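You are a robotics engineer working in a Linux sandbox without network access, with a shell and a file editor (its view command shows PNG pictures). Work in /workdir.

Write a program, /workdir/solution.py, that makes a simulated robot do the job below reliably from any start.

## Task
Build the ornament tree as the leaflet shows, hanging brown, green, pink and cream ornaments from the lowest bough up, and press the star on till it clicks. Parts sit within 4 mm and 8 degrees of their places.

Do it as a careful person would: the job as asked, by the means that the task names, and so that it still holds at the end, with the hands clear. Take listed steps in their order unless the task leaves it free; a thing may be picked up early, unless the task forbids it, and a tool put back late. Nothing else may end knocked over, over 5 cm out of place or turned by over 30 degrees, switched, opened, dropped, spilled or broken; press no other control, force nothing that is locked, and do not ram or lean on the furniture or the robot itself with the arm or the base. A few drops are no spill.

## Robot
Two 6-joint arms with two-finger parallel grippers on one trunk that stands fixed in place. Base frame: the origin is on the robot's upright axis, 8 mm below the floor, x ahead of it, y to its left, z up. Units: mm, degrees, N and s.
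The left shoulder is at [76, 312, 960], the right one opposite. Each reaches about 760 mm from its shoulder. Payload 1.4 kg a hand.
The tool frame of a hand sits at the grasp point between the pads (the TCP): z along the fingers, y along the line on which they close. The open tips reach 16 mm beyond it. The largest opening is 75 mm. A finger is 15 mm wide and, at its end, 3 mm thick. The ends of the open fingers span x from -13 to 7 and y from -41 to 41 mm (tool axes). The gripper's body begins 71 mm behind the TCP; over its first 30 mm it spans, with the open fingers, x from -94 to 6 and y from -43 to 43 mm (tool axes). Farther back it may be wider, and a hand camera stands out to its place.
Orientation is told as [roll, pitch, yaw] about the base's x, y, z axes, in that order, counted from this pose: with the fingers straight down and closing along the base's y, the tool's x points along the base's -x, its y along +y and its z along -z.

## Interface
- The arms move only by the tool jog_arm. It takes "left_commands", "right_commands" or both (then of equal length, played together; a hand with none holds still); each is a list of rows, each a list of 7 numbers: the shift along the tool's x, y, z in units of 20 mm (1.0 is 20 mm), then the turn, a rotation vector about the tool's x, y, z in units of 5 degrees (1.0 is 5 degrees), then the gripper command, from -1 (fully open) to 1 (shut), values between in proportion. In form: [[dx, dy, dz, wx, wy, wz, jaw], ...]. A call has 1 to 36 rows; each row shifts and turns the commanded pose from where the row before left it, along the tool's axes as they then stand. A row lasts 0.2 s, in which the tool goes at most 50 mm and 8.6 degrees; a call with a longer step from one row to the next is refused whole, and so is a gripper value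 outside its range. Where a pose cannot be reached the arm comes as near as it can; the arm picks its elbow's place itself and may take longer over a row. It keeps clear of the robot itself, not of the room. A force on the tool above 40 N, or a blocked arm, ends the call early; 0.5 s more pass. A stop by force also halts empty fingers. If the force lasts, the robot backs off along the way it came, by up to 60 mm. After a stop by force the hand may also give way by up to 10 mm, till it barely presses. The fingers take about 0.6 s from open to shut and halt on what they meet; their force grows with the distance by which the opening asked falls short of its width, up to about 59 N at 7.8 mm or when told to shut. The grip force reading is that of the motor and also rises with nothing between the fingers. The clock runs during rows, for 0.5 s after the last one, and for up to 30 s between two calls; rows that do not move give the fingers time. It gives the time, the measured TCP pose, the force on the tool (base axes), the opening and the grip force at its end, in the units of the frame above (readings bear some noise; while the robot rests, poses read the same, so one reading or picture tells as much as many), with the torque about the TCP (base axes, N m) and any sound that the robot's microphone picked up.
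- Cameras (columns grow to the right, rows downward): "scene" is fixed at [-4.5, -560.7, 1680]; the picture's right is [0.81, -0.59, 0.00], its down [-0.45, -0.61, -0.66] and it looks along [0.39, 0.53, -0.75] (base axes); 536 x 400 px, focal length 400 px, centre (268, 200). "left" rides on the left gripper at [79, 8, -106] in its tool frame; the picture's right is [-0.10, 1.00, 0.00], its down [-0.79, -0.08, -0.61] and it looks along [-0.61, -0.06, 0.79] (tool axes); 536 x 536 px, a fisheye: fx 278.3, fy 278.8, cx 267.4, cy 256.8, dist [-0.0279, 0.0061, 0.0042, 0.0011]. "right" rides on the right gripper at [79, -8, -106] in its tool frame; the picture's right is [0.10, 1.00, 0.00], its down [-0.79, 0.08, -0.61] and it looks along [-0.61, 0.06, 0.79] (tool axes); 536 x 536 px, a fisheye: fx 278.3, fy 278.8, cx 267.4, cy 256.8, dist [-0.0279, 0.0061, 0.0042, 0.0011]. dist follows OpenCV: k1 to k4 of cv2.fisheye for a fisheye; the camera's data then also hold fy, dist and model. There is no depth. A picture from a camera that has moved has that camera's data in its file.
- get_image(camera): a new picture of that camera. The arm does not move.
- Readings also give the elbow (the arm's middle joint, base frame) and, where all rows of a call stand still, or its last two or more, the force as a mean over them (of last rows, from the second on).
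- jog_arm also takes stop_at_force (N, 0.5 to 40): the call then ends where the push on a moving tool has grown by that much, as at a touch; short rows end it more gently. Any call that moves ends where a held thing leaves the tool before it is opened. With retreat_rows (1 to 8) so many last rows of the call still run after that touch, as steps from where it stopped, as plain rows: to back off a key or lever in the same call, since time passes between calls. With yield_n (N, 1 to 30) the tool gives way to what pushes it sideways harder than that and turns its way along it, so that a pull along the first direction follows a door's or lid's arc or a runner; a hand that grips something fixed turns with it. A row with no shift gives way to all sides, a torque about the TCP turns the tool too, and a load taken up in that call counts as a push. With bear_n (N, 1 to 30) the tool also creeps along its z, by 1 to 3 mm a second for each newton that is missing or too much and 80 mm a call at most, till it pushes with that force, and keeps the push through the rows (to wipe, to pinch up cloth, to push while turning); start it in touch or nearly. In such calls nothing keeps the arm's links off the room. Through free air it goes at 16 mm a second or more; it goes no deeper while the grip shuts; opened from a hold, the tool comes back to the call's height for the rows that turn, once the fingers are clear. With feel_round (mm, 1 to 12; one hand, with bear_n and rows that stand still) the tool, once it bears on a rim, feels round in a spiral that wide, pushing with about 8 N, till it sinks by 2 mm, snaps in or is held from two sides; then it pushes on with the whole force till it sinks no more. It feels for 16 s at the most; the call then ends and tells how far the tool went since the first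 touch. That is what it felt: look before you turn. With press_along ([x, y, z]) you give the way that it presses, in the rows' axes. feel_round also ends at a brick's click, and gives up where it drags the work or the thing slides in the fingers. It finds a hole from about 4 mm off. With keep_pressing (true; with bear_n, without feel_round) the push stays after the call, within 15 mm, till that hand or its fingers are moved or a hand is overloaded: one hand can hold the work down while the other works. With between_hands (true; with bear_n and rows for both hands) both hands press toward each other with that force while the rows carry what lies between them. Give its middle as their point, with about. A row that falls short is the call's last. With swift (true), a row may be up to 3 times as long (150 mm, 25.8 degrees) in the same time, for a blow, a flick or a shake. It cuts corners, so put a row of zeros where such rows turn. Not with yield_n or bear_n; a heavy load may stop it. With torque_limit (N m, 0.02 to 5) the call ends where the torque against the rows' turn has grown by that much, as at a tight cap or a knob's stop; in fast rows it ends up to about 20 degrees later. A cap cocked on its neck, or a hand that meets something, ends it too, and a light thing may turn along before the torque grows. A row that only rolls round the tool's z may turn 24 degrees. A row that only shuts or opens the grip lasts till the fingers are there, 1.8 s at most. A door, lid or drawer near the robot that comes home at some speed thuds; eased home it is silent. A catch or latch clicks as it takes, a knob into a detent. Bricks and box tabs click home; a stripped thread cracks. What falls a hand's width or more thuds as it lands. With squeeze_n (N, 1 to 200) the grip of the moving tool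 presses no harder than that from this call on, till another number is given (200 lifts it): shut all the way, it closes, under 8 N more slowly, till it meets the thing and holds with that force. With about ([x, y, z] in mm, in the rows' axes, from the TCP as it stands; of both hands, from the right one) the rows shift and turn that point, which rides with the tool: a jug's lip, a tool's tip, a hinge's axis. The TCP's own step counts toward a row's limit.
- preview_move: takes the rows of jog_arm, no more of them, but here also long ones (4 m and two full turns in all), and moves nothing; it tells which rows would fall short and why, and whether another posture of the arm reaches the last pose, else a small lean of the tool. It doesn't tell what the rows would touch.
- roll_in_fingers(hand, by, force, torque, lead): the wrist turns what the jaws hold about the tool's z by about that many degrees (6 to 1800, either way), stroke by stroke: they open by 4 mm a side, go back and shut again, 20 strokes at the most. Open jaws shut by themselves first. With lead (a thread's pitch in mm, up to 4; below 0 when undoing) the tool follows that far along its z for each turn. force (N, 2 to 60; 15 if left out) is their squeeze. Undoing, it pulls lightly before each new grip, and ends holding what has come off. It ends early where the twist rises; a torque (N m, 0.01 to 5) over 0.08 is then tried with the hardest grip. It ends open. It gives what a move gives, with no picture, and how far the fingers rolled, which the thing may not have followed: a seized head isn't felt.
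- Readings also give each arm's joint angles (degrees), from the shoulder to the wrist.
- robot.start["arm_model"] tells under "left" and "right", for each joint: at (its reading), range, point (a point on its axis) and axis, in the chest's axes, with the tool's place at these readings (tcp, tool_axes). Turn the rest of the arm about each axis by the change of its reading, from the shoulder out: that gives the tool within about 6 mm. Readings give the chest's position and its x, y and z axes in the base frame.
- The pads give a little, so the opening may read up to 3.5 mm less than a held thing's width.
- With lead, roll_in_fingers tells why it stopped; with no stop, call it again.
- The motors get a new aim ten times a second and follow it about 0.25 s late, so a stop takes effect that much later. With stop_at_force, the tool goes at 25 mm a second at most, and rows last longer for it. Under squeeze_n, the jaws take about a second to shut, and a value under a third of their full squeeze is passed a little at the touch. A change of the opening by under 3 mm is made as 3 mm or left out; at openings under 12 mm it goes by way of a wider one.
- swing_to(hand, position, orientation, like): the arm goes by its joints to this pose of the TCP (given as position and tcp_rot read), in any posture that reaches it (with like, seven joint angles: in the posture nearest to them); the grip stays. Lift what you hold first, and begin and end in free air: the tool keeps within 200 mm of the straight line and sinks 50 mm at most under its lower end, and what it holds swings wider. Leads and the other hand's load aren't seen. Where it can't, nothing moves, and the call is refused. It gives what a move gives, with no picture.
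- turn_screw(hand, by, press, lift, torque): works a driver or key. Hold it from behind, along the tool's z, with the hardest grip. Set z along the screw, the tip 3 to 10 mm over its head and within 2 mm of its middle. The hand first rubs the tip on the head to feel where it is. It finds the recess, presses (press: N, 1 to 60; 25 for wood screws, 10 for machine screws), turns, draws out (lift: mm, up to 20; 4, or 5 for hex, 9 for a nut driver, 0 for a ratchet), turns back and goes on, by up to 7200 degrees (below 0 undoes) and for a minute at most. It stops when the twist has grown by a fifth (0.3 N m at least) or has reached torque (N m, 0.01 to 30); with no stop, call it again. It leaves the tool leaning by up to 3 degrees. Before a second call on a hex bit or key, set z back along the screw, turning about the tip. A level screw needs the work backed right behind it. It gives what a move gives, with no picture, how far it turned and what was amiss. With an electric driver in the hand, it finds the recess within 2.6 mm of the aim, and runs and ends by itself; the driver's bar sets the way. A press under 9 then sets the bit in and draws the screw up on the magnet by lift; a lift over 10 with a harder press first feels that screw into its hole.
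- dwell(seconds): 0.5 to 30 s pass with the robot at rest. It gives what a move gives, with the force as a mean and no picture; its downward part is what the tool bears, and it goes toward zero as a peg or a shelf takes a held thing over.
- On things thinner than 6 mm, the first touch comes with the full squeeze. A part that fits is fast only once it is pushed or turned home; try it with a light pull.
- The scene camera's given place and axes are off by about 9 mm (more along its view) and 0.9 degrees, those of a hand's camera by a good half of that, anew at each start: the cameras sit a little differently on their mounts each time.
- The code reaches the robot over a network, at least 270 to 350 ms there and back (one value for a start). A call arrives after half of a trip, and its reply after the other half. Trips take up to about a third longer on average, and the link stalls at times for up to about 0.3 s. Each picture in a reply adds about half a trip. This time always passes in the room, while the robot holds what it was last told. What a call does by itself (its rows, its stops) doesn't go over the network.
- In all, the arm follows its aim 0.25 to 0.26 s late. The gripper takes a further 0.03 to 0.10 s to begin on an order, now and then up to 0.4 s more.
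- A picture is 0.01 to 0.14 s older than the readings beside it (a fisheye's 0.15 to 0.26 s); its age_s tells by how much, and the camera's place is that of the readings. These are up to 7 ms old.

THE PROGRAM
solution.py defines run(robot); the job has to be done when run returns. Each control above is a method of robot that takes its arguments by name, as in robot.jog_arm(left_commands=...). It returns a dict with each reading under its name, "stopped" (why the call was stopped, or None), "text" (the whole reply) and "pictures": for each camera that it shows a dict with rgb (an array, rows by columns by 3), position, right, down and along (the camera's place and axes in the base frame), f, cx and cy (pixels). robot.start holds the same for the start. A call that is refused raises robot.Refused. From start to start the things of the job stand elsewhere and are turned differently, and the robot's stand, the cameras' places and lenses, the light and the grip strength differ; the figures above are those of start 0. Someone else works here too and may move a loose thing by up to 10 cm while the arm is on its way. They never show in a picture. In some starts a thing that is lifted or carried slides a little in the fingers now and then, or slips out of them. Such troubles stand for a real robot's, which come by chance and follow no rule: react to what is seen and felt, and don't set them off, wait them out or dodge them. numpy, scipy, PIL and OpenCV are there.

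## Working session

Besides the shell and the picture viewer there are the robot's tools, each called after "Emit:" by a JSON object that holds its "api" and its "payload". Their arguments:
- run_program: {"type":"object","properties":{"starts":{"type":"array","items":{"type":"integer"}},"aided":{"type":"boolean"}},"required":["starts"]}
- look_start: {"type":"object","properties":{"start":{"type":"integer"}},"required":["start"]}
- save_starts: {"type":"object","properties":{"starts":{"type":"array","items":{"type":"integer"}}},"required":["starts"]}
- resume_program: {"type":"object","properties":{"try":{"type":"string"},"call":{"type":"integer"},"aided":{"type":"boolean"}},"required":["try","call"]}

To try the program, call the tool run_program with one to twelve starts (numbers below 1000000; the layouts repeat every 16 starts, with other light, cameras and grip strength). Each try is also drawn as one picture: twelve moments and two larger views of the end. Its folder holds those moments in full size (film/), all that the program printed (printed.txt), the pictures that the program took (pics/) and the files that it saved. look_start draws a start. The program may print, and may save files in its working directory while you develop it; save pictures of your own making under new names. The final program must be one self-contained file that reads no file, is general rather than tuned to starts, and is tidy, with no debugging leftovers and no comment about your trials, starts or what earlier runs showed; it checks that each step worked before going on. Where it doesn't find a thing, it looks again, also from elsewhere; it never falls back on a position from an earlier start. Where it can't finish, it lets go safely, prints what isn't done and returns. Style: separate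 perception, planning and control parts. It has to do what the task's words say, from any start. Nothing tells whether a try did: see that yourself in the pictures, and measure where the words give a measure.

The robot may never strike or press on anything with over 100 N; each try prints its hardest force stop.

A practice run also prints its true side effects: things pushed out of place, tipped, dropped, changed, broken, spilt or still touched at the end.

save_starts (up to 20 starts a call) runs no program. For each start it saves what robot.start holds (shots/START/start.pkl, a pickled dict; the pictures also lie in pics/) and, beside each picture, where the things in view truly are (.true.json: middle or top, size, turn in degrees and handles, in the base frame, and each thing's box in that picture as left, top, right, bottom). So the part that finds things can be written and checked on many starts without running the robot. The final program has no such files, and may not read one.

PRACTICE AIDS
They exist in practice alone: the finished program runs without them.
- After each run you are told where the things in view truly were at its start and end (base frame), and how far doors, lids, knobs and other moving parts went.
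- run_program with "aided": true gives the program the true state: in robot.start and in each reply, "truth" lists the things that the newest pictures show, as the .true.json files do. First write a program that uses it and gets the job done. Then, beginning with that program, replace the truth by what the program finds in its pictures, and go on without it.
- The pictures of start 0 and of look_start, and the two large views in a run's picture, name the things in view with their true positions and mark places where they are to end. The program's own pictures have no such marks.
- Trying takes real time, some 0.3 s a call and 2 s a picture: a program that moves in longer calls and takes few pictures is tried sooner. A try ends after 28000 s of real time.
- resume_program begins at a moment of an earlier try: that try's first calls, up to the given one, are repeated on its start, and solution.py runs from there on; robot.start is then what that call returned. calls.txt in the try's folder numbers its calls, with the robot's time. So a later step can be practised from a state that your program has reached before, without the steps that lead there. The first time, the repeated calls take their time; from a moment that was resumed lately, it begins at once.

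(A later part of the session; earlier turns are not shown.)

```bash
cd /workdir && cat src/a_core.py src/b_cam.py
```

```text
"""Builds the ornament tree: trunk, crossed boughs, beads, ornaments and star.

The file has five parts: geometry and arm model, perception, planning, control
and the job itself.  Lengths are in mm, angles in degrees, poses 4x4 matrices.
"""
import copy
import itertools
import re
from dataclasses import dataclass, field, replace
from functools import cache, cached_property, partial

import cv2
import numpy as np
from scipy import linalg, ndimage, sparse
from scipy.sparse.csgraph import connected_components
from scipy.spatial import ConvexHull
from scipy.spatial.distance import cdist
from scipy.spatial.transform import Rotation

# =============================================================================
# Geometry and arm model
# =============================================================================

HANDS = ("left", "right")
EX, EY, EZ = np.eye(3)


class Setback(Exception):
    """A step did not work out; it may be tried again."""


def norm(v):
    return np.linalg.norm(v, axis=-1)


def unit(v):
    v = np.asarray(v, float)
    return v / (norm(v)[..., None] + 1e-12)


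def dot(a, b):
    return (a * b).sum(-1)


def angle(a, b):
    return np.degrees(np.arccos(np.clip(dot(unit(a), unit(b)), -1, 1)))


def wrap(degrees, period=360.0):
    return (degrees + period / 2) % period - period / 2


def bearing(v):
    return np.degrees(np.arctan2(v[..., 1], v[..., 0]))


def skew(v):
    return np.cross(np.eye(3), np.asarray(v, float)[..., None, :])


def rotation(vector):
    """Matrices of rotation vectors."""
    vector = np.radians(vector)
    size = norm(vector)[..., None, None] + 1e-12
    k = skew(vector) / size
    return np.eye(3) + np.sin(size) * k + (1 - np.cos(size)) * (k @ k)


def rotation_vector(matrix):
    flat = Rotation.from_matrix(matrix[..., :3, :3].reshape(-1, 3, 3))
    return flat.as_rotvec(degrees=True).reshape(matrix.shape[:-2] + (3,))


def frame(place=(0, 0, 0), axes=np.eye(3)):
    place, axes = np.asarray(place, float), np.asarray(axes, float)
    pose = np.zeros(np.broadcast_shapes(place.shape[:-1], axes.shape[:-2]) + (4, 4))
    pose[..., :3, :3], pose[..., :3, 3], pose[..., 3, 3] = axes, place, 1
    return pose


def turn(axis, degrees):
    return frame(axes=rotation(np.asarray(degrees, float)[..., None] * axis))


def inverse(pose):
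    back = np.swapaxes(pose[..., :3, :3], -1, -2)
    return frame(-(back @ pose[..., :3, 3:])[..., 0], back)


def apply(pose, points):
    """Points (n, 3) carried by poses (..., 4, 4), as (..., n, 3); or one point by one pose."""
    points = np.asarray(points, float)
    shift = pose[..., None, :3, 3] if points.ndim > 1 else pose[..., :3, 3]
    return points @ np.swapaxes(pose[..., :3, :3], -1, -2) + shift


def nudged(pose, twist):
    """The pose shifted by twist[:3] and turned about its own origin by twist[3:]."""
    twist = np.asarray(twist, float)
    return frame(pose[..., :3, 3] + twist[..., :3], rotation(twist[..., 3:]) @ pose[..., :3, :3])


def twist_between(start, end):
    return np.concatenate([end[..., :3, 3] - start[..., :3, 3], rotation_vector(end @ inverse(start))], -1)


def raised(pose, height):
    return frame(np.asarray(height, float)[..., None] * EZ) @ pose


def upright(pose):
    """The pose with its z made vertical, by the shorter way."""
    return frame(pose[:3, 3], axes_along(EZ * np.sign(pose[2, 2]), pose[:3, 0]))


def straight(start, end, step=20.0, turn_step=5.0):
    """Poses along the straight way from start (left out) to end."""
    twist = twist_between(start, end)
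    count = int(np.ceil(max(norm(twist[:3]) / step, norm(twist[3:]) / turn_step, 1)))
    return nudged(start, np.arange(1, count + 1)[:, None] / count * twist)


def axes_along(z, x_hint=EX):
    """Axes with the given z and an x as near to the hint as may be."""
    z = unit(z)
    y = unit(np.cross(z, x_hint) + 1e-6 * np.cross(z, [0.3, 0.8, 0.5]))
    return np.stack([np.cross(y, z), y, z + 0 * y], -1)


class ArmModel:
    """Kinematics of one arm with the errors that calibration finds.

    "Readings" are the motors' angles; "joints" are the links' true angles.
    """

    LOW = np.array([-148.0, -88, 2, -88, 2, -118])
    HIGH = np.array([173.0, 118, 175, 88, 178, 118])
    TOOL = frame([166.3, 0, -44], [[0, 0, 1], [0, 1, 0], [-1, 0, 0]])
    DEGREES_PER_NM = np.array([0.14, 0.14, 0.14, 2.9, 3.4, 3.4])
    # Name: (usual value, spread) of each group of errors.
    ERRORS = {
        "offset": ([0] * 6, [1.5, 1, 1, 2, 1.5, 2.5]),
        "sag": ([0.04, 0.04, 0.25, 0.25], [0.02, 0.02, 0.08, 0.08]),
        "play": ([0.11, 0.11], [0.04, 0.04]),
        "base": ([0] * 3, [7, 7, 7]),
        "lean": ([0] * 2, [0.1, 0.1]),
        "length": ([0] * 3, [0.7, 0.7, 0.4]),
        "mount": ([0] * 6, [4, 4, 4, 0.6, 0.6, 0.6]),
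        "lens": ([0] * 3, [0.2, 0.2, 0.2]),
    }
    USUAL = np.concatenate([usual for usual, _ in ERRORS.values()])
    SPREAD = np.concatenate([spread for _, spread in ERRORS.values()])

    def __init__(self, hand, errors=USUAL):
        self.side = 1 if hand == "left" else -1
        self.set_errors(errors)

    def set_errors(self, errors):
        self.errors = np.array(errors, float)
        ends = np.cumsum([len(usual) for usual, _ in self.ERRORS.values()])
        self.error = dict(zip(self.ERRORS, np.split(self.errors, ends[:-1])))
        self.base = frame([60, 300 * self.side, 960] + self.error["base"], rotation([*self.error["lean"], 0]))
        self.upper, self.fore, self.wrist = [264, 245, 74.1] + self.error["length"]

    def links(self, joints):
        """Poses of shoulder, upper arm, forearm, the two wrist links and the tool."""
        q = np.moveaxis(np.asarray(joints, float), -1, 0)
        shoulder = self.base @ turn(EZ, -self.side * q[0])
        upper = shoulder @ frame([20, 0, 0]) @ turn(EY, q[1])
        fore = upper @ frame([0, 0, self.upper]) @ turn(EY, q[2] - 90)
        wrist = fore @ frame([self.fore, 0, 60]) @ turn(EY, q[3])
        swivel = wrist @ frame([self.wrist, 0, 0]) @ turn(EZ, self.side * (q[4] - 90))
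        return shoulder, upper, fore, wrist, swivel, swivel @ turn(EX, -self.side * q[5]) @ self.TOOL

    def tool(self, joints):
        return self.links(joints)[-1]

    def solve(self, tool):
        """Joints for tool poses; NaN where they are too far."""
        swivel = inverse(self.base) @ tool @ inverse(self.TOOL)
        heading = bearing(swivel[..., :3, 3])
        m = turn(EZ, -heading) @ swivel
        pitch = np.arctan2(-m[..., 2, 0], m[..., 0, 0])
        yaw = np.arcsin(np.clip(m[..., 1, 0], -1, 1))
        roll = np.arctan2(-m[..., 1, 2], m[..., 1, 1])
        out = m[..., 0, 3] - 20 - self.wrist * np.cos(pitch)
        up = m[..., 2, 3] + self.wrist * np.sin(pitch)
        a, b = self.upper, np.hypot(self.fore, 60)
        cosine = (out ** 2 + up ** 2 - a * a - b * b) / (2 * a * b)
        bend = np.arccos(np.where(abs(cosine) <= 1, cosine, np.nan))
        lift = np.arctan2(out, up) - np.arctan2(b * np.sin(bend), a + b * np.cos(bend))
        lift, elbow, pitch, yaw, roll = np.degrees([lift, bend + np.arctan2(60, self.fore), pitch, yaw, roll])
        return np.stack([-self.side * heading, lift, elbow, pitch - lift - elbow + 90,
                         90 + self.side * yaw, -self.side * roll], -1)

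    def slack(self, joints):
        """Degrees left to the nearest joint limit or to a nearly straight elbow."""
        readings = joints - self.error["offset"]
        left = np.minimum(readings - self.LOW, self.HIGH - readings).min(-1)
        return np.nan_to_num(np.minimum(left, (joints[..., 2] - 22) / 3), nan=-99)

    def deflection(self, joints):
        """Joints less readings: offsets, and sag and play under the links' weights."""
        links = self.links(joints)
        weights = [(14.4, [0, 0, 132]), (9.8, [122, 0, 30]), (4.6, [37, 0, 0]), (3.9, [20, 0, 0]), (7.4, [-44, 0, -95])]
        torque = np.zeros(np.shape(joints))
        for k, axis in enumerate([EY, EY, EY, self.side * EZ], 1):
            lever = sum(weight * (apply(link, centre) - links[k][..., :3, 3])
                        for link, (weight, centre) in zip(links[k:], weights[k - 1:]))
            torque[..., k] = dot(np.cross(lever, -EZ), links[k][..., :3, :3] @ axis) / 1000
        return (self.error["offset"] + torque * [0, *self.error["sag"], 0]
                + np.tanh(torque / 0.05) * [0, 0, 0, *self.error["play"], 0])

    def give(self, joints):
        """How far the command has to lead each soft joint for the tool to press down with one newton."""
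        sink = self.tool(joints)[..., None, 2, 3] - self.tool(joints[..., None, :] + np.degrees(1e-3) * np.eye(6))[..., 2, 3]
        return sink * self.DEGREES_PER_NM

    def joints(self, readings):
        return readings + self.deflection(readings)

    def readings(self, joints):
        return joints - self.deflection(joints - self.deflection(joints))


@dataclass
class Block:
    """An obstacle: a box, or a cylinder about z, grown by a radius."""

    pose: np.ndarray
    half: tuple = (0, 0, 0)
    radius: float = 0.0
    cylinder: bool = False

    def distance(self, points):
        local = abs((points - self.pose[:3, 3]) @ self.pose[:3, :3])
        if self.cylinder:
            beyond = np.stack([norm(local[..., :2]) - self.half[0], local[..., 2] - self.half[2]], -1)
        else:
            beyond = local - self.half
        return norm(np.maximum(beyond, 0)) + np.minimum(beyond.max(-1), 0) - self.radius

    def carried(self, pose):
        return Block(pose @ self.pose, self.half, self.radius, self.cylinder)


class Cluster:
    """An obstacle made of spheres (x, y, z, radius)."""

    def __init__(self, spheres):
        self.centres, self.radii = spheres[:, :3], spheres[:, 3]
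        self.half, self.radius = np.ptp(self.centres, axis=0) / 2, self.radii.max()
        self.pose = frame(self.centres.min(0) + self.half)

    def distance(self, points):
        return (cdist(points, self.centres) - self.radii).min(-1)


def box(low, high):
    return Block(frame(np.add(low, high) / 2), np.subtract(high, low) / 2)


# =============================================================================
# Perception: pictures and calibration
# =============================================================================

# Tool frame, y counted from the inner face: the edge that the camera sees of a fingertip, and a finger's corners.
FINGERTIP = np.array([[-43.3, 1.76, -28.5], [-15, -0.1, 2.5], [-4, 0.15, 15.3],
                      [5, 0.2, 14.6], [8.3, 1.5, 12.5], [8.4, 6.5, -15.4]])
FINGER_CORNERS = np.vstack([FINGERTIP, [[9, 23, -55], [11, 23, -70], [12, 2, -70], [-70, 3, -65], [-70, 23, -70]]])
# Spread and usual values of the logarithms of brightness, red over green, and green over blue.
MATERIALS = {
    "table": ((0.24, 0.02, 0.025), (0.0, -0.085, 0.115)),
    "board": ((0.22, 0.02, 0.022), (0.05, 0.11, 0.17)),
    "wood": ((0.3, 0.03, 0.033), (0.25, 0.14, 0.265), (-0.2, 0.18, 0.3), (0.7, 0.08, 0.22)),
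    "walnut": ((0.27, 0.03, 0.027), (-0.25, 0.2, 0.135), (-0.15, 0.27, 0.19), (-0.7, 0.22, 0.15), (-0.4, 0.16, 0.1)),
    "fir": ((0.35, 0.04, 0.04), (-0.5, -0.21, 0.2)),
    "gold": ((0.25, 0.035, 0.06), (0.3, 0.15, 0.5), (-0.15, 0.15, 0.45), (0.55, 0.07, 0.38), (0.75, 0.0, 0.27)),
    "brown": ((0.27, 0.04, 0.035), (-1.08, 0.115, 0.08)),
    "green": ((0.28, 0.03, 0.035), (-0.8, -0.07, 0.135)),
    "pink": ((0.38, 0.06, 0.035), (-0.7, 0.4, 0.02)),
    "cream": ((0.35, 0.022, 0.025), (-0.45, 0.06, 0.105)),
    "hole": ((0.4, 0.15, 0.15), (-1.4, 0.05, 0.15)),
}
# How far serrated and pleated outlines stray from their smooth models.
ROUGHNESS = {"fir": 0.8, "brown": 0.5, "green": 0.5, "pink": 0.5, "cream": 0.5}
YELLOW = np.float32([0.4, 0.6, -1])


def hand_pieces(hand, opening):
    """Corners of the convex pieces of a gripper that block a camera's view."""
    side, half = (1 if hand == "left" else -1), opening / 2
    spans = [((-5, 10), (side * (half + 21), side * (half - 36)), (-67, -76)),
             ((-90, 4), (-45, 45), (-74, -93)), ((-70, -16), (-29, 29), (-90, -190))]
    fingers = [(FINGER_CORNERS + half * EY) * [1, sign, 1] for sign in (1, -1)]
    return fingers + [np.array(list(itertools.product(*span))) for span in spans]


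def tones(rgb):
    red, green, blue = np.moveaxis(np.log(rgb + 1e-3), -1, 0)
    return np.stack([(red + green + blue) / 3, red - green, green - blue], -1)


def along_line(corners, spacing):
    """Evenly spread points on a polyline, and its direction at each."""
    steps = np.diff(corners, axis=0)
    ends = np.cumsum(norm(steps))
    count = max(2, round(ends[-1] / spacing))
    run = (np.arange(count) + 0.5) * ends[-1] / count
    leg = np.searchsorted(ends, run)
    return corners[leg + 1] - (ends[leg] - run)[:, None] * unit(steps[leg]), unit(steps[leg])


def sample(image, pixels):
    """Interpolated values of an image at pixels (..., 2); zero outside it."""
    flat = np.asarray(pixels, np.float32).reshape(-1, 2)
    padded = np.pad(flat, ((0, 1024 - len(flat) % 1024), (0, 0))).reshape(-1, 1024, 2)
    values = cv2.remap(image, padded, None, cv2.INTER_LINEAR).reshape((-1,) + image.shape[2:])
    return values[:len(flat)].reshape(np.shape(pixels)[:-1] + image.shape[2:])


def stated_camera(data):
    u, _, v = np.linalg.svd(np.column_stack([data["right"], data["down"], data["along"]]))
    return frame(data["position"], u @ v)


class Picture:
    """A hand camera's picture, placed by the calibrated model of its arm."""

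    def __init__(self, hand, data, mount, opening, model):
        self.hand, self.mount, self.opening = hand, mount, opening
        self.rgb = np.ascontiguousarray(data["rgb"], np.uint8)
        self.stated_lens = np.array([data["f"], data["fy"], data["cx"], data["cy"]])
        self.distortion = np.r_[np.asarray(data["dist"])[::-1], 1]
        self.readings = ArmModel(hand).solve(stated_camera(data) @ inverse(mount))
        self.place(model)

    def place(self, model):
        self.tool = model.tool(model.joints(self.readings))
        self.pose = self.tool @ nudged(self.mount, model.error["mount"])
        self.lens = self.stated_lens + model.error["lens"][[0, 0, 1, 2]]
        vars(self).pop("free", None)

    def move_to(self, pose):
        self.tool, self.pose = pose @ inverse(self.pose) @ self.tool, pose

    def twin(self):
        """A copy that shares the image data and may be moved by itself."""
        twin = copy.copy(self)
        twin.free, twin.colours, twin.likeness = self.free, self.colours, self.likeness
        return twin

    @property
    def eye(self):
        return self.pose[:3, 3]

    def project(self, points):
        local = (points - self.eye) @ self.pose[:3, :3]
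        off_axis = norm(local[..., :2]) + 1e-9
        theta = np.arctan2(off_axis, local[..., 2])
        scale = theta * np.polyval(self.distortion, theta ** 2) / off_axis
        return local[..., :2] * scale[..., None] * self.lens[:2] + self.lens[2:]

    def rays(self, pixels):
        flat = (np.asarray(pixels, float) - self.lens[2:]) / self.lens[:2]
        theta = radius = norm(flat)[..., None] + 1e-9
        for _ in range(6):
            theta = radius / np.polyval(self.distortion, theta ** 2)
        return np.concatenate([flat / radius * np.sin(theta), np.cos(theta)], -1) @ self.pose[:3, :3].T

    @cached_property
    def free(self):
        """Mask of the pixels that show the room rather than the hand or the lens's rim."""
        mask = np.zeros(self.rgb.shape[:2], np.uint8)
        cv2.circle(mask, np.int32(self.lens[2:]), 288, 1, -1)
        for corners in hand_pieces(self.hand, self.opening):
            edges = [np.linspace(a, b, 5) for a, b in itertools.combinations(corners, 2)]
            pixels = self.project(apply(self.tool, np.concatenate(edges)))
            cv2.fillConvexPoly(mask, cv2.convexHull(np.int32(np.round(pixels))), 0)
        return mask

    @cached_property
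    def colours(self):
        """The picture with the grey wrist made neutral and the table's green at one brightness."""
        wrist = self.rgb[400:520, 220:300].mean((0, 1)) + 8
        neutral = np.float32((self.rgb + 8.0) * wrist.mean() / wrist)
        tone = tones(cv2.blur(neutral, (7, 7)))
        table = (self.free > 0) & (norm(tone[..., 1:] - [-0.09, 0.12]) < 0.025)
        level = np.exp(np.percentile(tone[table, 0], 60)) if table.sum() > 1500 else 1.5 * wrist.mean()
        return cv2.GaussianBlur(np.float32(neutral / level), (0, 0), 0.7)

    @cached_property
    def likeness(self):
        """For each material, how well each pixel's colour fits it, from 0 to 255."""
        tone = tones(self.colours)
        misfits = {name: np.min([(tone - np.float32(mean)) ** 2 @ np.float32(spread) ** -2 for mean in means], 0)
                   for name, (spread, *means) in MATERIALS.items()}
        least = np.min([misfit for name, misfit in misfits.items() if name != "hole"], 0)
        maps = {name: np.uint8(255 * np.exp(-np.maximum(misfit - least, 0) / 4 - (misfit / 14) ** 2))
                for name, misfit in misfits.items()}
        ridge = cv2.morphologyEx(self.colours @ YELLOW, cv2.MORPH_TOPHAT, np.ones((7, 7), np.uint8))
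        maps["wire"] = np.uint8(255 * cv2.GaussianBlur(cv2.dilate(np.clip(ridge / 0.12 - 0.5, 0, 1), None), (0, 0), 1))
        return maps
```

```bash
cd /workdir && cat src/d_fit.py src/e_kit.py
```

```text
# =============================================================================
# Perception: fitting shapes to pictures
# =============================================================================

class Solid:
    """A convex piece of a shape."""

    def __init__(self, material, corners):
        hull = ConvexHull(corners)
        self.material, self.corners = material, hull.points[hull.vertices]
        self.planes = np.unique(hull.equations.round(4), axis=0)
        self.centre = (self.corners.min(0) + self.corners.max(0)) / 2
        self.radius = norm(self.corners - self.centre).max()

    def entry(self, eye, rays):
        """How far each ray goes before it enters; infinite if it passes by."""
        distance = np.full(len(rays), np.inf)
        near = np.flatnonzero(norm(np.cross(self.centre - eye, rays)) < self.radius)
        slope = rays[near] @ self.planes[:, :3].T + 1e-12
        crossing = -(self.planes[:, :3] @ eye + self.planes[:, 3]) / slope
        enter, leave = np.where(slope < 0, crossing, 0).max(1), np.where(slope > 0, crossing, np.inf).min(1)
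        distance[near] = np.where(enter < leave, enter, np.inf)
        return distance


def silhouette(corners, eye, spacing):
    """Points on the outline of a convex piece, and the outward direction at each."""
    local = (corners - eye) @ axes_along(unit(corners - eye).mean(0))
    order = cv2.convexHull(np.float32(1000 * local[:, :2] / local[:, 2:]), returnPoints=False).ravel()
    points, tangents = along_line(corners[np.r_[order, order[0]]], spacing)
    return points, unit(np.cross(tangents, points - eye))


@dataclass(eq=False)
class Shape:
    """How a thing looks: convex solids, gold wires, the rims of dark holes and upright creases."""

    solids: list
    wires: list = ()
    holes: list = ()
    creases: list = ()

    def marks(self, eye, spacing):
        """(material, points, outward directions) of the lines that an eye could see."""
        marks = [(solid.material, *silhouette(solid.corners, eye, spacing)) for solid in self.solids if solid.material]
        for wire in self.wires:
            points, tangents = along_line(wire, spacing / 2)
            marks.append(("wire", points, unit(np.cross(tangents, points - eye))))
        for rim, other in zip(self.holes, self.holes[::-1]):
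            points, outward = silhouette(rim, eye, spacing / 2)
            beyond = eye + (points - eye) * (other[0, 2] - eye[2]) / (rim[0, 2] - eye[2])
            through = (abs(beyond[:, :2]).max(1) < other[0, 0]) & (other is not rim)
            marks.append(("edge", points[through], outward[through]))
            if angle(eye - rim.mean(0), rim.mean(0)) < 64 and through.mean() < 0.7:
                marks.append(("hole", points[~through], outward[~through]))
        for crease in self.creases:
            if abs(wrap(bearing(eye) - bearing(crease[0]))) < 33:
                points, tangents = along_line(crease, spacing)
                marks.append(("edge", points, unit(np.cross(tangents, points - eye))))
        return marks


@dataclass
class Guess:
    """A shape's supposed pose and its spread (shift, turn) along some axes; fitting tells what share of its lines were seen."""

    shape: Shape
    pose: np.ndarray
    spread: tuple = (0.01,) * 6
    axes: np.ndarray = field(default_factory=lambda: np.eye(3))
    support: float = 0.0
    seen: dict = field(default_factory=dict)

    @property
    def merit(self):
        return np.mean([self.support, *self.seen.values()])


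def hand_screen(picture):
    """The hand that took a picture, as a thing that hides others."""
    return Guess(Shape([Solid("", corners) for corners in hand_pieces(picture.hand, picture.opening)]), picture.tool)


def visible_marks(guess, guesses, picture):
    """A guess's marks that nothing hides and that stand out from what lies behind them."""
    eye = apply(inverse(guess.pose), picture.eye)
    for material, points, outward in guess.shape.marks(eye, np.clip(norm(eye) / 90, 1.3, 3.5)):
        beside = apply(guess.pose, points + 0.5 * outward)
        rays, depth = unit(beside - picture.eye), norm(beside - picture.eye)
        clear = (sample(picture.free, picture.project(beside)) > 0) & (depth > 35)
        for other in guesses if clear.any() else ():
            local = apply(inverse(other.pose), picture.eye), rays @ other.pose[:3, :3]
            for solid in other.shape.solids:
                leeway = {solid.material: 60, "hole": -5, "edge": -18 if guess.shape.holes else -2}.get(material, 1)
                clear &= solid.entry(*local) > depth + leeway
        if clear.any():
            yield material, points[clear], outward[clear]


def find_lines(picture, material, pixels, across, scale, reach):
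    """Offset (in pixels) and strength of the best edge or wire within reach on each search line."""
    half = np.clip(1.2 * scale + 1.3, 2, 10)
    span = int(2 * reach + 2 * half) + 8
    offsets = np.arange(-span, span + 1) / 2
    lines = pixels[:, None] + across[:, None] * offsets[:, None]
    aside = across[:, None, ::-1] * [0.7, -0.7]
    colours = (sample(picture.colours, lines + aside) + sample(picture.colours, lines - aside)) / 2

    def at(values, offset):
        return np.roll(values, -round(2 * offset), 1)

    if material == "wire":
        yellow = ndimage.gaussian_filter1d(colours @ YELLOW, max(scale, 0.8), 1)
        response = yellow - (at(yellow, half) + at(yellow, -half)) / 2
        rise = np.maximum(yellow - np.maximum(at(yellow, half), at(yellow, -half)), 0)
        strength = rise ** 2 / (rise ** 2 + 0.07 ** 2)
    else:
        step = at(colours, 1) - at(colours, -1)
        response = norm(step - 0.55 * step.mean(-1, keepdims=True))
        contrast = response / (colours.mean(-1) + 0.5)
        strength = contrast ** 2 / (contrast ** 2 + 0.05 ** 2)
    if material in MATERIALS:
        like = sample(picture.likeness[material], lines) / 255
        inside, outside = (at(like, -1.5) + at(like, -2.5)) / 2, (at(like, 2) + at(like, 3)) / 2
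        strength *= np.sqrt(inside) * (step.sum(-1) > 0 if material == "hole" else 1 - 0.75 * outside)
    free = sample(picture.free, lines) > 0
    before, after = at(response, -0.5), at(response, 0.5)
    strength *= (response > before) & (response >= after) & at(free, 2.5) & at(free, -2.5) & (abs(offsets) <= reach)
    best = np.arange(len(pixels)), (strength * np.exp(-(offsets / reach) ** 2)).argmax(1)
    shift = (after - before)[best] / (4 * (2 * response - before - after)[best] + 1e-9)
    return offsets[best[1]] + np.clip(shift, -0.25, 0.25), strength[best]


def fit(guesses, pictures, reach, wobble=(0.7, 0.1)):
    """Moves the guesses till their lines lie on those of the pictures; gives each picture's corrected pose."""
    first, starts = 6 * len(guesses), [guess.pose for guess in guesses]
    swell = first + 6 * len(pictures)
    # The state holds a twist for each guess and each picture, and by how much blur swells each outline.
    stiffness = np.diag(np.concatenate([guess.spread for guess in guesses] + [np.repeat(wobble, 3)] * len(pictures)
                                       + [[0.1] * len(guesses) * len(pictures)]) ** -2.0)
    axes = linalg.block_diag(*(guess.axes for guess in guesses for _ in range(2)))
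    stiffness[:first, :first] = axes @ stiffness[:first, :first] @ axes.T
    state, views = np.zeros(len(stiffness)), [picture.twin() for picture in pictures]
    reaches = np.repeat(np.geomspace(reach, 1.0, 2 + int(np.log2(reach))), 3)
    for round_, reach in enumerate(reaches):
        if round_ % 3 == 0:
            marks = [(g, v, *mark) for g, guess in enumerate(guesses) for v, view in enumerate(views)
                     for mark in visible_marks(guess, guesses, view)]
        normal, slope = stiffness.copy(), -stiffness @ state
        tally = [{} for _ in guesses]
        for g, v, material, points, outward in marks:
            pose, view = guesses[g].pose, views[v]
            places = apply(pose, points)
            pixels, by_place, by_camera = pixel_slopes(view, places)
            along = (by_place @ np.cross(outward @ pose[:3, :3].T, places - view.eye)[..., None])[..., 0]
            across = unit(along[:, ::-1] * [-1, 1])
            scales = view.lens[0] / norm(places - view.eye)
            scale = np.median(scales)
            within = np.clip(reach * scale, 2.0, 40)
            miss, strength = find_lines(view, material, pixels, across, scale, within)
            rows = np.zeros((len(miss), len(state)))
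            by_shift = (across[:, None] @ by_place)[:, 0]
            rows[:, 6 * g:6 * g + 6] = np.hstack([by_shift, np.cross(np.radians(places - pose[:3, 3]), by_shift)])
            rows[:, first + 6 * v:first + 6 * v + 6] = (across[:, None] @ by_camera)[:, 0, :6]
            rows[:, swell + g * len(views) + v] = material not in ("wire", "hole", "edge")
            noise = np.hypot(0.65, ROUGHNESS.get(material, 0.15) * scales)
            weight = strength / (1 + (miss / np.maximum(within / 3, noise)) ** 2) / noise ** 2
            normal += rows.T @ (rows * weight[:, None])
            slope += rows.T @ (weight * miss)
            hits = (strength > 0.25) * np.exp(-0.3 * (miss / noise) ** 2)
            tally[g][material] = tally[g].get(material, 0) + np.array([hits.sum(), len(hits)])
        state += np.linalg.solve(normal, slope)
        for g, guess in enumerate(guesses):
            guess.pose = nudged(starts[g], state[6 * g:6 * g + 6])
        for v, view in enumerate(views):
            view.move_to(nudged(pictures[v].pose, state[first + 6 * v:first + 6 * v + 6]))
        state[swell:] = 0
    for g, guess in enumerate(guesses):
        hits, count = sum(tally[g].values(), np.array([0, 5]))
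        guess.support = hits / count
        guess.seen = {material: hits / (count + 3) for material, (hits, count) in tally[g].items() if material != "edge"}
    return views


def best_fit(rivals, pictures, reach, wobble=(0.7, 0.1), screens=()):
    """The one of several guesses at the same thing that fits best."""
    for guess in rivals:
        fit([guess, *screens], pictures, reach, wobble)
    return max(rivals, key=lambda guess: guess.merit)


# =============================================================================
# Perception: the kit
# =============================================================================

POST, PIN, DISC, DOME, BOARD, RAIL = 225.0, 16.0, 16.0, 5.5, 18.0, 8.0
RING_HEIGHT, RING_RADIUS = 42.0, 12.0
# A hook's root, dip and tip, from the end of the bough.
HOOK = np.array([[0, 0, 4.4], [13.4, 0, -1], [27, 0, 7]])
STAR_TUBE = 44.0
# How far a square hole can turn on the post.
PLAY = 3.0
SEAT, SEAT_ROWS, SEAT_COLUMNS = 8.0, (-111, -37, 37, 111), (90, 10)
BOARD_HALF = (141.0, 136.0, BOARD / 2)
LEAFLET = (430.0, 330.0)


def circle(radius, count=24):
    return radius * rotation(np.linspace(0, 360, count + 1)[:, None] * EZ)[:, :, 0]


def lathe(*profile):
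    return np.concatenate([circle(1.005 * radius) + height * EZ for radius, height in profile])


def globe(radius, height=0.0):
    return lathe(*((radius * np.cos(a), height + radius * np.sin(a)) for a in np.radians(np.linspace(-89, 89, 9))))


def mirrored(*corners):
    return np.array([np.multiply(c, signs) for c in corners for signs in itertools.product((1.0, -1.0), repeat=3)])


def square_holes(height):
    rims = mirrored((5.2, 5.2, height - 1.2))
    return [rims[::2], rims[1::2]]


def drum(radius, low, high, rounding=0.0):
    return Block(frame([0, 0, (low + high) / 2]), np.subtract([radius, radius, (high - low) / 2], rounding), rounding, True)


def spread_out(points, count):
    chosen, away = [], norm(points)
    for _ in range(count):
        chosen.append(points[away.argmax()])
        away = np.minimum(away, norm(points - chosen[-1])) if len(chosen) > 1 else norm(points - chosen[0])
    return np.array(chosen)


def leaning(tilts, spins):
    return turn(EY, tilts)[:, None] @ turn(EZ, spins)


@dataclass(eq=False)
class Kind:
    """A kind of part, in a frame that stands upright on the finished tree."""

    name: str
    family: str
    shape: Shape
    blocks: list
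    spheres: np.ndarray
    alike: np.ndarray
    rests: np.ndarray
    height: float = 0.0

    @property
    def material(self):
        return self.shape.solids[0].material

    @property
    def turned(self):
        """Whether only its square hole tells how it is spun."""
        return self.family in ("trunk", "bead")

    @property
    def lookalikes(self):
        """Turns that leave the outline much the same."""
        if self.family == "bough":
            return turn(EX, [0, 90, 180, 270])
        return turn(EZ, {"ornament": [0, 45, 90, -45], "star": [0]}.get(self.family, [0, 30, -30]))

    @cached_property
    def corners(self):
        return np.concatenate([solid.corners for solid in self.shape.solids] + list(self.shape.wires))

    @cached_property
    def probes(self):
        """Points within the part, by the material that they should show, and points just outside it."""
        random, inside = np.random.default_rng(0), {}
        points = random.uniform(self.corners.min(0) - 8, self.corners.max(0) + 8, (8000, 3))
        depths = [(points @ solid.planes[:, :3].T + solid.planes[:, 3]).max(1) for solid in self.shape.solids]
        for material in dict.fromkeys(solid.material for solid in self.shape.solids):
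            depth = np.min([d for d, solid in zip(depths, self.shape.solids) if solid.material == material], 0)
            inside[material] = spread_out(points[(depth < -1.5) & (depth > -6)], 60 if material == self.material else 10)
        if self.shape.wires:
            inside["wire"] = np.concatenate([along_line(wire, 4)[0] for wire in self.shape.wires])
        return inside, spread_out(points[abs(np.min(depths, 0) - 4) < 1.5], 90)

    def lowest(self, pose):
        return apply(pose, self.corners)[..., 2].min(-1)


def bough(name, length):
    hooks = [(HOOK + length * EX) * [sign, 1, 1] for sign in (1, -1)]
    shape = Shape([Solid("fir", mirrored((16, 12, 5.8), (length, 5.5, 5.8)))], hooks, square_holes(6.3))
    blocks = [Block(frame(), (16 + share * (length - 16), 14 - 6.5 * share, 6)) for share in (0.25, 0.5, 0.75, 1)]
    spheres = [(x, 0, 0, 7) for x in np.linspace(-length - 21, length + 21, int(length / 5) + 5)]
    return Kind(name, "bough", shape, blocks + [Block(frame(3 * EZ), (length + 28, 1, 5))], np.array(spheres),
                turn(EZ, [0, 180]), leaning((0, 90, 180), [90]), 12.0)


def ornament(name, material, body):
    ring = circle(RING_RADIUS, 32)[:, ::-1] + RING_HEIGHT * EZ
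    blocks = [Block(frame(), radius=22), Block(frame(25 * EZ), radius=6),
              drum(13, -1.5, 1.5).carried(frame(RING_HEIGHT * EZ) @ turn(EY, 90))]
    spheres = np.array([(0, 0, 0, 22), (0, 0, 25, 6), *((*point, 2) for point in ring[:-1:4])])
    return Kind(name, "ornament", Shape([Solid(material, body), Solid("wood", globe(6, 25))], [ring]), blocks, spheres,
                turn(EZ, [0, 180]), leaning((0, 35, 70, 101, 124), range(0, 180, 15)))


def star():
    kite = np.array([(x, y, z) for y in (4.9, -4.9) for x, z in ((0, 30), (8.2, 11.3), (-8.2, 11.3), (0, -14))])
    solids = [Solid("gold", apply(turn(EY, 72 * k), kite)) for k in range(5)]
    solids.append(Solid("gold", lathe((4.8, -8), (9.9, -20), (9.9, -STAR_TUBE))))
    points = [turn(EY, 72 * k) @ frame(19 * EZ) for k in range(5)]
    blocks = [drum(10, -STAR_TUBE, -10), Block(frame(), (12, 5, 12)), *(Block(pose, (0, 0, 7), 5) for pose in points)]
    spheres = [(0, 0, -35, 10.5), (0, 0, -22, 10), (0, 0, 0, 8), *((*apply(pose, 5 * EZ), 6) for pose in points)]
    return Kind("star", "star", Shape(solids, holes=[circle(3.7) - (STAR_TUBE - 1) * EZ]), blocks, np.array(spheres),
                turn(EZ, [0, 180]), leaning((55, 75, 95, 115), (55, 75, 90, 90, 105, 125)))


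QUARTERS = turn(EZ, [0, 90, 180, 270])
STAND = Shape([Solid("wood", mirrored((5, 5, POST / 2)) - POST / 2 * EZ), Solid("wood", lathe((3.45, 0), (3.45, PIN))),
               Solid("walnut", lathe((22, DOME - POST), (77, -POST), (80, -POST - 3), (80, -POST - 12)))],
              creases=list(apply(QUARTERS, np.array([[5, 5, -POST], [5, 5, -3]]))))
STAND_BLOCKS = [drum(7, -POST, PIN), drum(80, -POST - DISC, -POST), drum(55, -POST, DOME - POST)]
TRUNK = Kind("trunk", "trunk", Shape([Solid("walnut", lathe((19, -32.5), (13.9, 32.5)))], holes=square_holes(32.5)),
             [drum(19, -32.5, -10), drum(17.3, -10, 10), drum(15.8, 10, 32.5)],
             np.array([(0, 0, -15, 19), (0, 0, 0, 17), (0, 0, 18, 16.0)]), QUARTERS, leaning((0, 94.5, 180), range(0, 90, 10)), 65.0)
BARREL = lathe(*((r, sign * z) for sign in (1, -1) for r, z in ((15.4, 0), (14.9, 6), (13.4, 12), (10.2, 17.6))))
BEAD = Kind("bead", "bead", Shape([Solid("wood", BARREL)], holes=square_holes(17.5)), [drum(15.5, -17.5, 17.5, 6)],
            np.array([(0, 0, 3, 15.5), (0, 0, -3, 15.5)]), np.concatenate([QUARTERS, QUARTERS @ turn(EX, 180)]),
            leaning((0, 90), range(0, 90, 10)), 35.0)
BOUGHS = [bough("longest bough", 97), bough("long bough", 79), bough("short bough", 59), bough("shortest bough", 41)]
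DROP = lathe((1, -22), (14.3, -14), (21.4, -5), (20.8, 3), (12.7, 12), (1, 21))
ORNAMENTS = [ornament("brown ball", "brown", globe(21.7)), ornament("green ball", "green", globe(21.7)),
             ornament("pink drop", "pink", DROP), ornament("cream drop", "cream", DROP)]
STAR = star()
KIT = {STAR: 1, BEAD: 3, **dict.fromkeys(BOUGHS, 1), TRUNK: 1, **dict.fromkeys(ORNAMENTS[::-1], 2)}
```

```bash
cd /workdir && cat src/g_world.py src/h_plan.py
```

```text
SEEN, CLEAR = 0.42, 0.6
BETWEEN_ARMS = (1.5, 0.3)


@dataclass(eq=False)
class Part:
    kind: Kind
    pose: np.ndarray
    refusals: int = 0
    spin_known: bool = True

    @property
    def place(self):
        return self.pose[:3, 3]

    @property
    def blocks(self):
        return [block.carried(self.pose) for block in self.kind.blocks]


def without_holes(shape):
    return Shape(shape.solids, shape.wires)


def fit_load(load, pictures, others=(), unsure=False):
    """Fits a held part, with other guesses, to pictures of which the first is the holding hand's.

    Gives the part's fit, and for each picture the correction that carries fitted poses into its arm's reckoning.
    """
    kind, tool, hand = load.kind, pictures[0].tool, hand_screen(pictures[0])

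    def best_of(poses):
        rivals = [Guess(kind.shape, tool @ pose, (5, 1, 5, 12, 12, 12), tool[:3, :3]) for pose in poses]
        best = best_fit(rivals, pictures, 8, BETWEEN_ARMS, [hand])
        return best if best.merit > rivals[0].merit + 0.03 else rivals[0]

    held = Guess(kind.shape, tool @ load.pose, (3, 1, 3, 3, 6, 3), tool[:3, :3])
    if unsure:
        held = best_of(load.pose @ kind.lookalikes[:1 if kind.family == "bough" else None])
        if held.merit < CLEAR:
            held = best_of([inverse(tool) @ held.pose, *(turn(EY, [15, -15, 32, -32, 55, -55, 80, -80]) @ load.pose)])
    views = fit([held, *others, hand], pictures, 9 if unsure else 6, BETWEEN_ARMS)
    if held.support > SEEN:
        pose = inverse(views[0].tool) @ held.pose
        if kind.turned and held.seen.get("hole", 0) < SEEN:
            pose[:3, :3] = axes_along(pose[:3, 2], load.pose[:3, 0])
        else:
            load.spin_known |= unsure
        load.pose, held.pose = pose, views[0].tool @ pose
    return held, [picture.tool @ inverse(view.tool) for picture, view in zip(pictures, views)]


class World:
    """What is known of the table: furniture, stand, loose parts, and by step the parts built in (stand frame)."""

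    def __init__(self, pictures, cloud, stand):
        self.stand, self.height, self.built, self.mirages = stand, stand[2, 3] - POST - DISC, {}, []
        self.table = find_table(pictures, self.height)
        depth, width, top = self.table.half
        room = [box((-900, width + 30, -300), (900, width + 300, 1200)),
                box((depth + 30, -900, -300), (depth + 300, 900, 1200)),
                box((-depth, -width - 600, 0), (depth, -width, top + 30)),
                box((-depth, -width - 600, 0), (depth, -width - 100, top + 160))]
        self.leaflet = find_leaflet(cloud, self.table, self.height)
        self.fixtures = [self.table, self.leaflet, *(block.carried(self.table.pose) for block in room)]
        self.take_stock(pictures)

    def take_stock(self, pictures):
        """Finds the boards and all loose parts afresh."""
        self.boards, self.loose = find_boards(pictures, self.table, self.height), []
        self.boards += [drum(24, 0, BOARD / 2 + SEAT).carried(self.boards[1].pose @ frame([x, y, 0]))
                        for x, y in itertools.product(SEAT_ROWS, SEAT_COLUMNS)]
        for kind in KIT:
            for merit, part in self.suspects(kind, pictures, self.missing(kind) + 1) if self.missing(kind) else ():
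                if merit > SEEN and self.missing(kind) and self.vacant(part.place):
                    self.loose.append(part)

    def missing(self, kind):
        return KIT[kind] - sum(part.kind is kind for part in self.loose + self.tree)

    def vacant(self, place):
        return all(norm(place - part.place) > 24 for part in self.loose + self.tree)

    def floors(self, kind):
        return self.height + np.array([0, BOARD] + [BOARD + RAIL] * (kind.family == "bough"))

    def suspects(self, kind, pictures, count):
        """(merit, part) for what might be parts of a kind that are not known yet, the likeliest first."""
        taken = [replace(block, radius=block.radius + 3) for part in self.loose + self.tree for block in part.blocks]
        taken += [drum(92 if kind is TRUNK else 14, -POST - DISC, 0).carried(self.stand), replace(self.leaflet, radius=25)]
        found = find_parts(kind, pictures, self.table, self.floors(kind), taken, 6 if kind.family == "bough" else count)
        parts = [(merit, Part(kind, guess.pose)) for merit, guess in found]
        return [(merit, part) for merit, part in parts if merit > (CLEAR if self.disproved(part) > 1 else 0.2)]

    def disproved(self, part):
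        """How often a close look has found no such part in this place."""
        return sum(mirage.kind is part.kind and norm(mirage.place - part.place) < 20 for mirage in self.mirages)

    def examine(self, part, pictures):
        """Takes a loose part's pose from close pictures, or forgets it; tells whether it is still there."""
        kind = part.kind
        _, found = settle(kind, pictures, part.place, self.floors(kind))
        starts = [part.pose] + ([found.pose] if found else [])
        best = best_fit([Guess(kind.shape, start @ twin, (5, 5, 4, 8, 8, 15)) for start in starts for twin in kind.lookalikes],
                        pictures, 5)
        if best.merit > SEEN:
            stands = abs(best.pose[2, 2]) > 0.995
            part.pose = upright(best.pose) if stands else best.pose
            part.spin_known = not kind.turned or stands and best.seen.get("hole", 0) > SEEN
        else:
            self.loose.remove(part)
            self.mirages.append(part)
        return best.merit > SEEN

    def square_up(self, pictures):
        """Takes the place and turn of the square post from close pictures; tells whether it is still there."""
        shape = self.tree_guess().shape
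        yaws = range(-80, 91, 10) if shape.wires else (0, 22, 45, -22)
        best = best_fit([Guess(shape, self.stand @ turn(EZ, yaw), (8, 8, 4, 0.5, 0.5, 20)) for yaw in yaws], pictures, 10, BETWEEN_ARMS)
        if best.merit > CLEAR:
            self.stand = upright(best.pose)
        return best.merit > CLEAR

    def tree_guess(self, without=None):
        solids, wires = list(STAND.solids), []
        for part in self.built.values():
            if part is not without:
                hangs = part.kind.family == "ornament"
                solids += [Solid("" if hangs else s.material, apply(part.pose, s.corners)) for s in part.kind.shape.solids]
                wires += [apply(part.pose, wire) for wire in part.kind.shape.wires if not hangs]
        return Guess(replace(STAND, solids=solids, wires=wires), self.stand, (5, 5, 3, 0.4, 0.4, 1.5 if wires else 0.2))

    def confirm(self, step, pictures):
        """Counts a step's part as built in if the pictures show it in its place."""
        kind, place, tree = step.kind, step.way[-1], self.tree_guess()
        fit([tree], pictures, 10)
        yaws = {"bough": (0, 5, -5, 12, -12), "ornament": (0, 25, -25)}.get(kind.family, [0])
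        rivals = [Guess(without_holes(kind.shape), tree.pose @ place @ turn(EZ, yaw), (4, 4, 4, 4, 4, 10)) for yaw in yaws]
        guess = best_fit(rivals, pictures, 7, screens=[tree])
        pose = inverse(tree.pose) @ guess.pose
        print('CONFIRM', twist_between(place, pose).round(1), twist_between(self.stand, tree.pose)[[0, 1, 2, 5]].round(1))
        if guess.merit > SEEN and norm((pose - place)[:3, 3]) < (12 if kind.family == "ornament" else 5):
            self.stand, self.built[step] = upright(tree.pose), Part(kind, place)
            if kind.family == "bough":
                swivel = bearing(pose[:3, 0]) - bearing(place[:3, 0])
                play = np.clip(wrap(swivel), -PLAY, PLAY)
                self.stand, self.built[step].pose = self.stand @ turn(EZ, swivel - play), place @ turn(EZ, play)
        return step in self.built

    def bed(self, part):
        """What a loose part lies on, reckoned from the part itself."""
        level = part.kind.lowest(part.pose)
        on_rails = part.kind.family == "bough" and level > self.height + BOARD + 3
        floor = drum(130 if on_rails else 60, -20, 0).carried(frame([*part.place[:2], level - on_rails * (RAIL + 2)]))
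        return [floor] + [box((-31, -17, -14), (31, 17, -6)).carried(part.pose)] * bool(on_rails)

    @property
    def tree(self):
        return [Part(part.kind, self.stand @ part.pose) for part in self.built.values()]

    def blocks(self, without=None):
        parts = [block for part in self.loose + self.tree if part is not without for block in part.blocks]
        return ROBOT_BODY + self.fixtures + self.boards + [block.carried(self.stand) for block in STAND_BLOCKS] + parts


# =============================================================================
# Planning: clearance and paths
# =============================================================================

ROBOT_BODY = [box((-150, -432, 793), (154, 432, 852)), box((-150, -50, 850), (-18, 50, 1750)),
              *(Block(frame([60, y, 925]), (57, 57, 80), cylinder=True) for y in (300, -300))]
UNEXPLORED = [box((230, -900, 600), (1200, 900, 1022)), box((560, -900, 600), (1200, 900, 1110)),
              box((100, 570, 600), (1200, 900, 1600))]
PARKED = np.array([-35.0, -28, 100, 75, 90, -20])
SURVEY = np.array([[-20.0, -7, 91, 78, 91, 4], [-15, 13, 70, 78, 103, 61], [5, 14, 66, 78, 112, 75],
                   [0, 13, 70, 80, 90, 0], [-25, 1, 80, 78, 66, -40], [-18, 11, 72, 82, 68, -98],
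                   [24, 1, 84, 80, 74, -77], [28, 17, 66, 74, 85, -11], [39, -2, 87, 68, 112, 55]])
CAMERA = np.array([79.0, 0, -106])
FAR = 45.0


@cache
def hand_spheres(side, opening):
    """Spheres (x, y, z, radius) that fill the gripper and its camera, in the tool frame."""
    spheres = []
    for z, back, thickness in ((13.8, -5, 3), (7, -11, 3.7), (0, -17, 4.5), (-8, -25, 5.5), (-16, -32, 7),
                               (-26, -41, 11), (-38, -53, 15), (-50, -70, 19), (-62, -96, 23)):
        radius, front = thickness / 2, 8 - z / 14
        for x in np.linspace(back + radius, front - radius, round((front - back) / max(thickness, 6.5))):
            spheres += [(x, sign * (opening / 2 + radius), z, radius) for sign in (1, -1)]
    spheres += [(x, y, -83, 18) for x in (-80, -56, -32, -6) for y in (-30, -10, 10, 30)]
    spheres += [(x, y, -80, 15) for x in (-87, -1) for y in (-37, 37)]
    spheres += [(-44, 0, z, 37) for z in (-110, -138, -166)] + [(-82, 0, -104, 21)]
    spheres += [(x, 5 * side, -124, 11) for x in (0, 15, 30, 45, 60)] + [(88, 9 * side, -120, 24)]
    return np.array(spheres, float)


LINK_SPHERES = {
    1: np.array([(0, 0, 170, 40), (0, 0, 264, 58)], float),
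    2: np.array([(40, 0, 45, 55), (100, 0, 60, 40), (150, 0, 60, 40), (200, 0, 60, 40)], float),
    3: np.array([(0, 0, 0, 46), (30, 0, 45, 36), (74, 0, 52, 35), (74, 0, 78, 35)], float),
}
ARM_SPHERES = sum(map(len, LINK_SPHERES.values()))


def carried_spheres(pose, spheres):
    centres = apply(pose, spheres[:, :3])
    return np.concatenate([centres, np.broadcast_to(spheres[:, 3:], centres.shape[:-1] + (1,))], -1)


def gaps(spheres, blocks):
    """Each sphere's distance to the nearest block, up to FAR."""
    flat = spheres.reshape(-1, 4)
    x, y, z, radius = np.ascontiguousarray(flat.T, np.float32)
    nearest = np.full(len(flat), FAR)
    for block in blocks:
        centre = np.float32(block.pose[:3, 3])
        extent = np.float32(abs(block.pose[:3, :3]) @ block.half + block.radius + FAR)
        near = np.flatnonzero((abs(z - centre[2]) - radius < extent[2]) & (abs(y - centre[1]) - radius < extent[1]))
        near = near[abs(x[near] - centre[0]) - radius[near] < extent[0]]
        if len(near):
            nearest[near] = np.minimum(nearest[near], block.distance(flat[near, :3]) - flat[near, 3])
    return nearest.reshape(spheres.shape[:-1])


@dataclass
class Space:
    """The room in which one arm moves, with its opening and with spheres round its load (tool frame)."""

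    model: ArmModel
    blocks: list
    opening: float = 75.0
    load: np.ndarray = field(default_factory=lambda: np.zeros((0, 4)))

    def spheres(self, links):
        hand = np.vstack([hand_spheres(self.model.side, round(self.opening)), self.load])
        return np.concatenate([carried_spheres(links[k], s) for k, s in (*LINK_SPHERES.items(), (5, hand))], -2)

    def obstacles(self, joints):
        """The arm in a posture, as the other arm has to reckon with it."""
        spheres = self.spheres(self.model.links(joints))
        return [Cluster(spheres[:ARM_SPHERES] + [0, 0, 0, 10]), Cluster(spheres[ARM_SPHERES:])]

    def clearance(self, joints):
        """Free distance round the arm for each posture; far below zero if the joints do not allow it."""
        allowed = self.model.slack(joints) > 1
        links = self.model.links(joints[allowed])
        spheres = self.spheres(links)
        hand = spheres[:, ARM_SPHERES:]
        beside = (hand[..., :3] - links[1][:, None, :3, 3]) @ links[1][:, :3, :3]
        beside[..., 2] -= np.clip(beside[..., 2], 0, 264)
        result = np.full(allowed.shape, -99.0)
        result[allowed] = np.minimum(gaps(spheres, self.blocks).min(-1), (norm(beside) - hand[..., 3]).min(-1) - 50)
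        return result

    def travel_of(self, joints):
        """How far any part of the arm goes from each posture to the next."""
        return norm(np.diff(self.spheres(self.model.links(joints))[..., :3], axis=0)).max(-1)

    def between(self, start, end):
        return np.linspace(start, end, int(self.travel_of(np.linspace(start, end, 5)).sum() / 9) + 2)

    def corners(self, start, goal):
        """Postures joined by free straight legs, found by growing random trees from both ends."""
        ends = np.array([start, goal])
        at_ends = self.clearance(ends)
        places = self.model.tool(ends)[:, :3, 3]

        def free_part(a, b):
            joints = self.between(a, b)
            away = norm(self.model.tool(joints)[:, None, :3, 3] - places) + abs(joints[:, None] - ends).max(-1)
            free = self.clearance(joints) >= np.minimum((at_ends - 1.5 + 0.08 * away).min(1), 16)
            return joints[:np.argmin(np.r_[True, free[1:], False])], free[1:].all()

        if free_part(start, goal)[1]:
            return ends
        random = np.random.default_rng(0)
        trees = [[[start]], [[goal]]]
        for step in range(500):
            own, other = trees[step % 2], trees[1 - step % 2]
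            if random.random() < 0.7:
                twist = np.r_[random.normal([0, 0, 90], 60), random.normal(0, 20, 3)] * random.uniform(0.3, 1.5)
                aim = self.model.solve(nudged(self.model.tool(own[random.integers(len(own))][-1]), twist))
            else:
                aim = random.uniform([-70, -30, 50, 0, 50, -100], [70, 40, 130, 85, 130, 100])
            if np.isnan(aim).any():
                continue
            branch = min(own, key=lambda way: norm(way[-1] - aim))
            reached, _ = free_part(branch[-1], aim)
            if len(reached) < 3:
                continue
            own.append(branch + [reached[-1]])
            facing = min(other, key=lambda way: norm(way[-1] - reached[-1]) * random.uniform(0.6, 1))
            if free_part(reached[-1], facing[-1])[1]:
                way = (own[-1] + facing[::-1])[::-1 if step % 2 else 1]
                way = [q for a, b in itertools.pairwise(way) for q in np.linspace(a, b, 4)[:-1]] + [goal]
                kept = [0]
                for k in range(len(way) - 1):
                    if k == kept[-1]:
                        kept.append(next((j for j in range(len(way) - 1, k + 1, -1) if free_part(way[k], way[j])[1]), k + 1))
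                return np.array(way)[kept]
        raise Setback("found no free way for the arm")

    def path(self, start, goal, speed=42.0):
        """One posture for each row of a free way, slower near obstacles and at corners."""
        rows = []
        for a, b in itertools.pairwise(self.corners(start, goal)):
            joints = self.between(a, b)
            steps = self.travel_of(joints)
            run = np.r_[0, np.cumsum(steps)]
            pace = np.clip(np.minimum(1.2 * self.clearance(joints), 10 + np.minimum(run, 0.5 * (run[-1] - run))), 8, speed)
            clock = np.r_[0, np.cumsum(steps / pace[1:] + 1e-6)]
            share = np.interp(np.linspace(0, clock[-1], int(clock[-1]) + 2)[1:], clock, np.linspace(0, 1, len(clock)))
            rows.append(a + share[:, None] * (b - a))
        return np.concatenate(rows)


def tool_axes(heading, pitch, roll=0.0):
    """The tool pointing down, then rolled, pitched (below zero: pointing ahead) and headed."""
    return turn(EZ, heading) @ turn(EY, pitch) @ turn(EX, roll) @ turn(EY, 180)


def in_sight(points, eyes, blocks):
    """The share of the points that each eye can see past the blocks."""
    toward = eyes[:, None, None] - points[:, None]
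    line = points[:, None] + toward * np.geomspace(0.04, 0.9, 22)[:, None]
    return (gaps(np.concatenate([line, np.full(line.shape[:-1] + (1,), 2.5)], -1), blocks).min(-1) > 0).mean(-1)


def viewpoint(space, start, points, screens, rate, random, distance):
    """A posture from which the camera sees the points past the screens; rate judges the directions to look from."""
    count, model, target = 6000, space.model, points.mean(0)
    heading = bearing(target - model.base[:3, 3]) + random.normal(0, 12, count)
    pitch, roll, spin = random.uniform([-125, -85, -110], [20, 85, 110], (count, 3)).T
    inward = random.uniform(0, 20, count)
    rays = rotation(np.column_stack([random.uniform(-1, 1, count) * (18 + inward), -inward, 0 * inward])) @ EZ
    away = distance + random.exponential(45, count)
    tools = frame(target) @ tool_axes(heading, pitch, roll) @ turn(EZ, spin) @ frame(-CAMERA - away[:, None] * rays)
    joints, eyes = model.solve(tools), apply(tools, CAMERA)
    merit = rate(unit(eyes - target)) - away / 120 - np.nan_to_num(norm(joints - start)) / 250
    order = np.argsort(-merit)
    best = (-np.inf, None)
    for batch in np.array_split(order[model.slack(joints[order]) > 3], 16):
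        if not len(batch) or merit[batch[0]] < best[0]:
            break
        batch = batch[space.clearance(joints[batch]) > 18]
        if len(batch):
            total = merit[batch] + 5 * (in_sight(points, eyes[batch], screens) - 1)
            best = max(best, (total.max(), batch[total.argmax()]))
    if best[1] is None:
        raise Setback("found no place to look from")
    return joints[best[1]]
```

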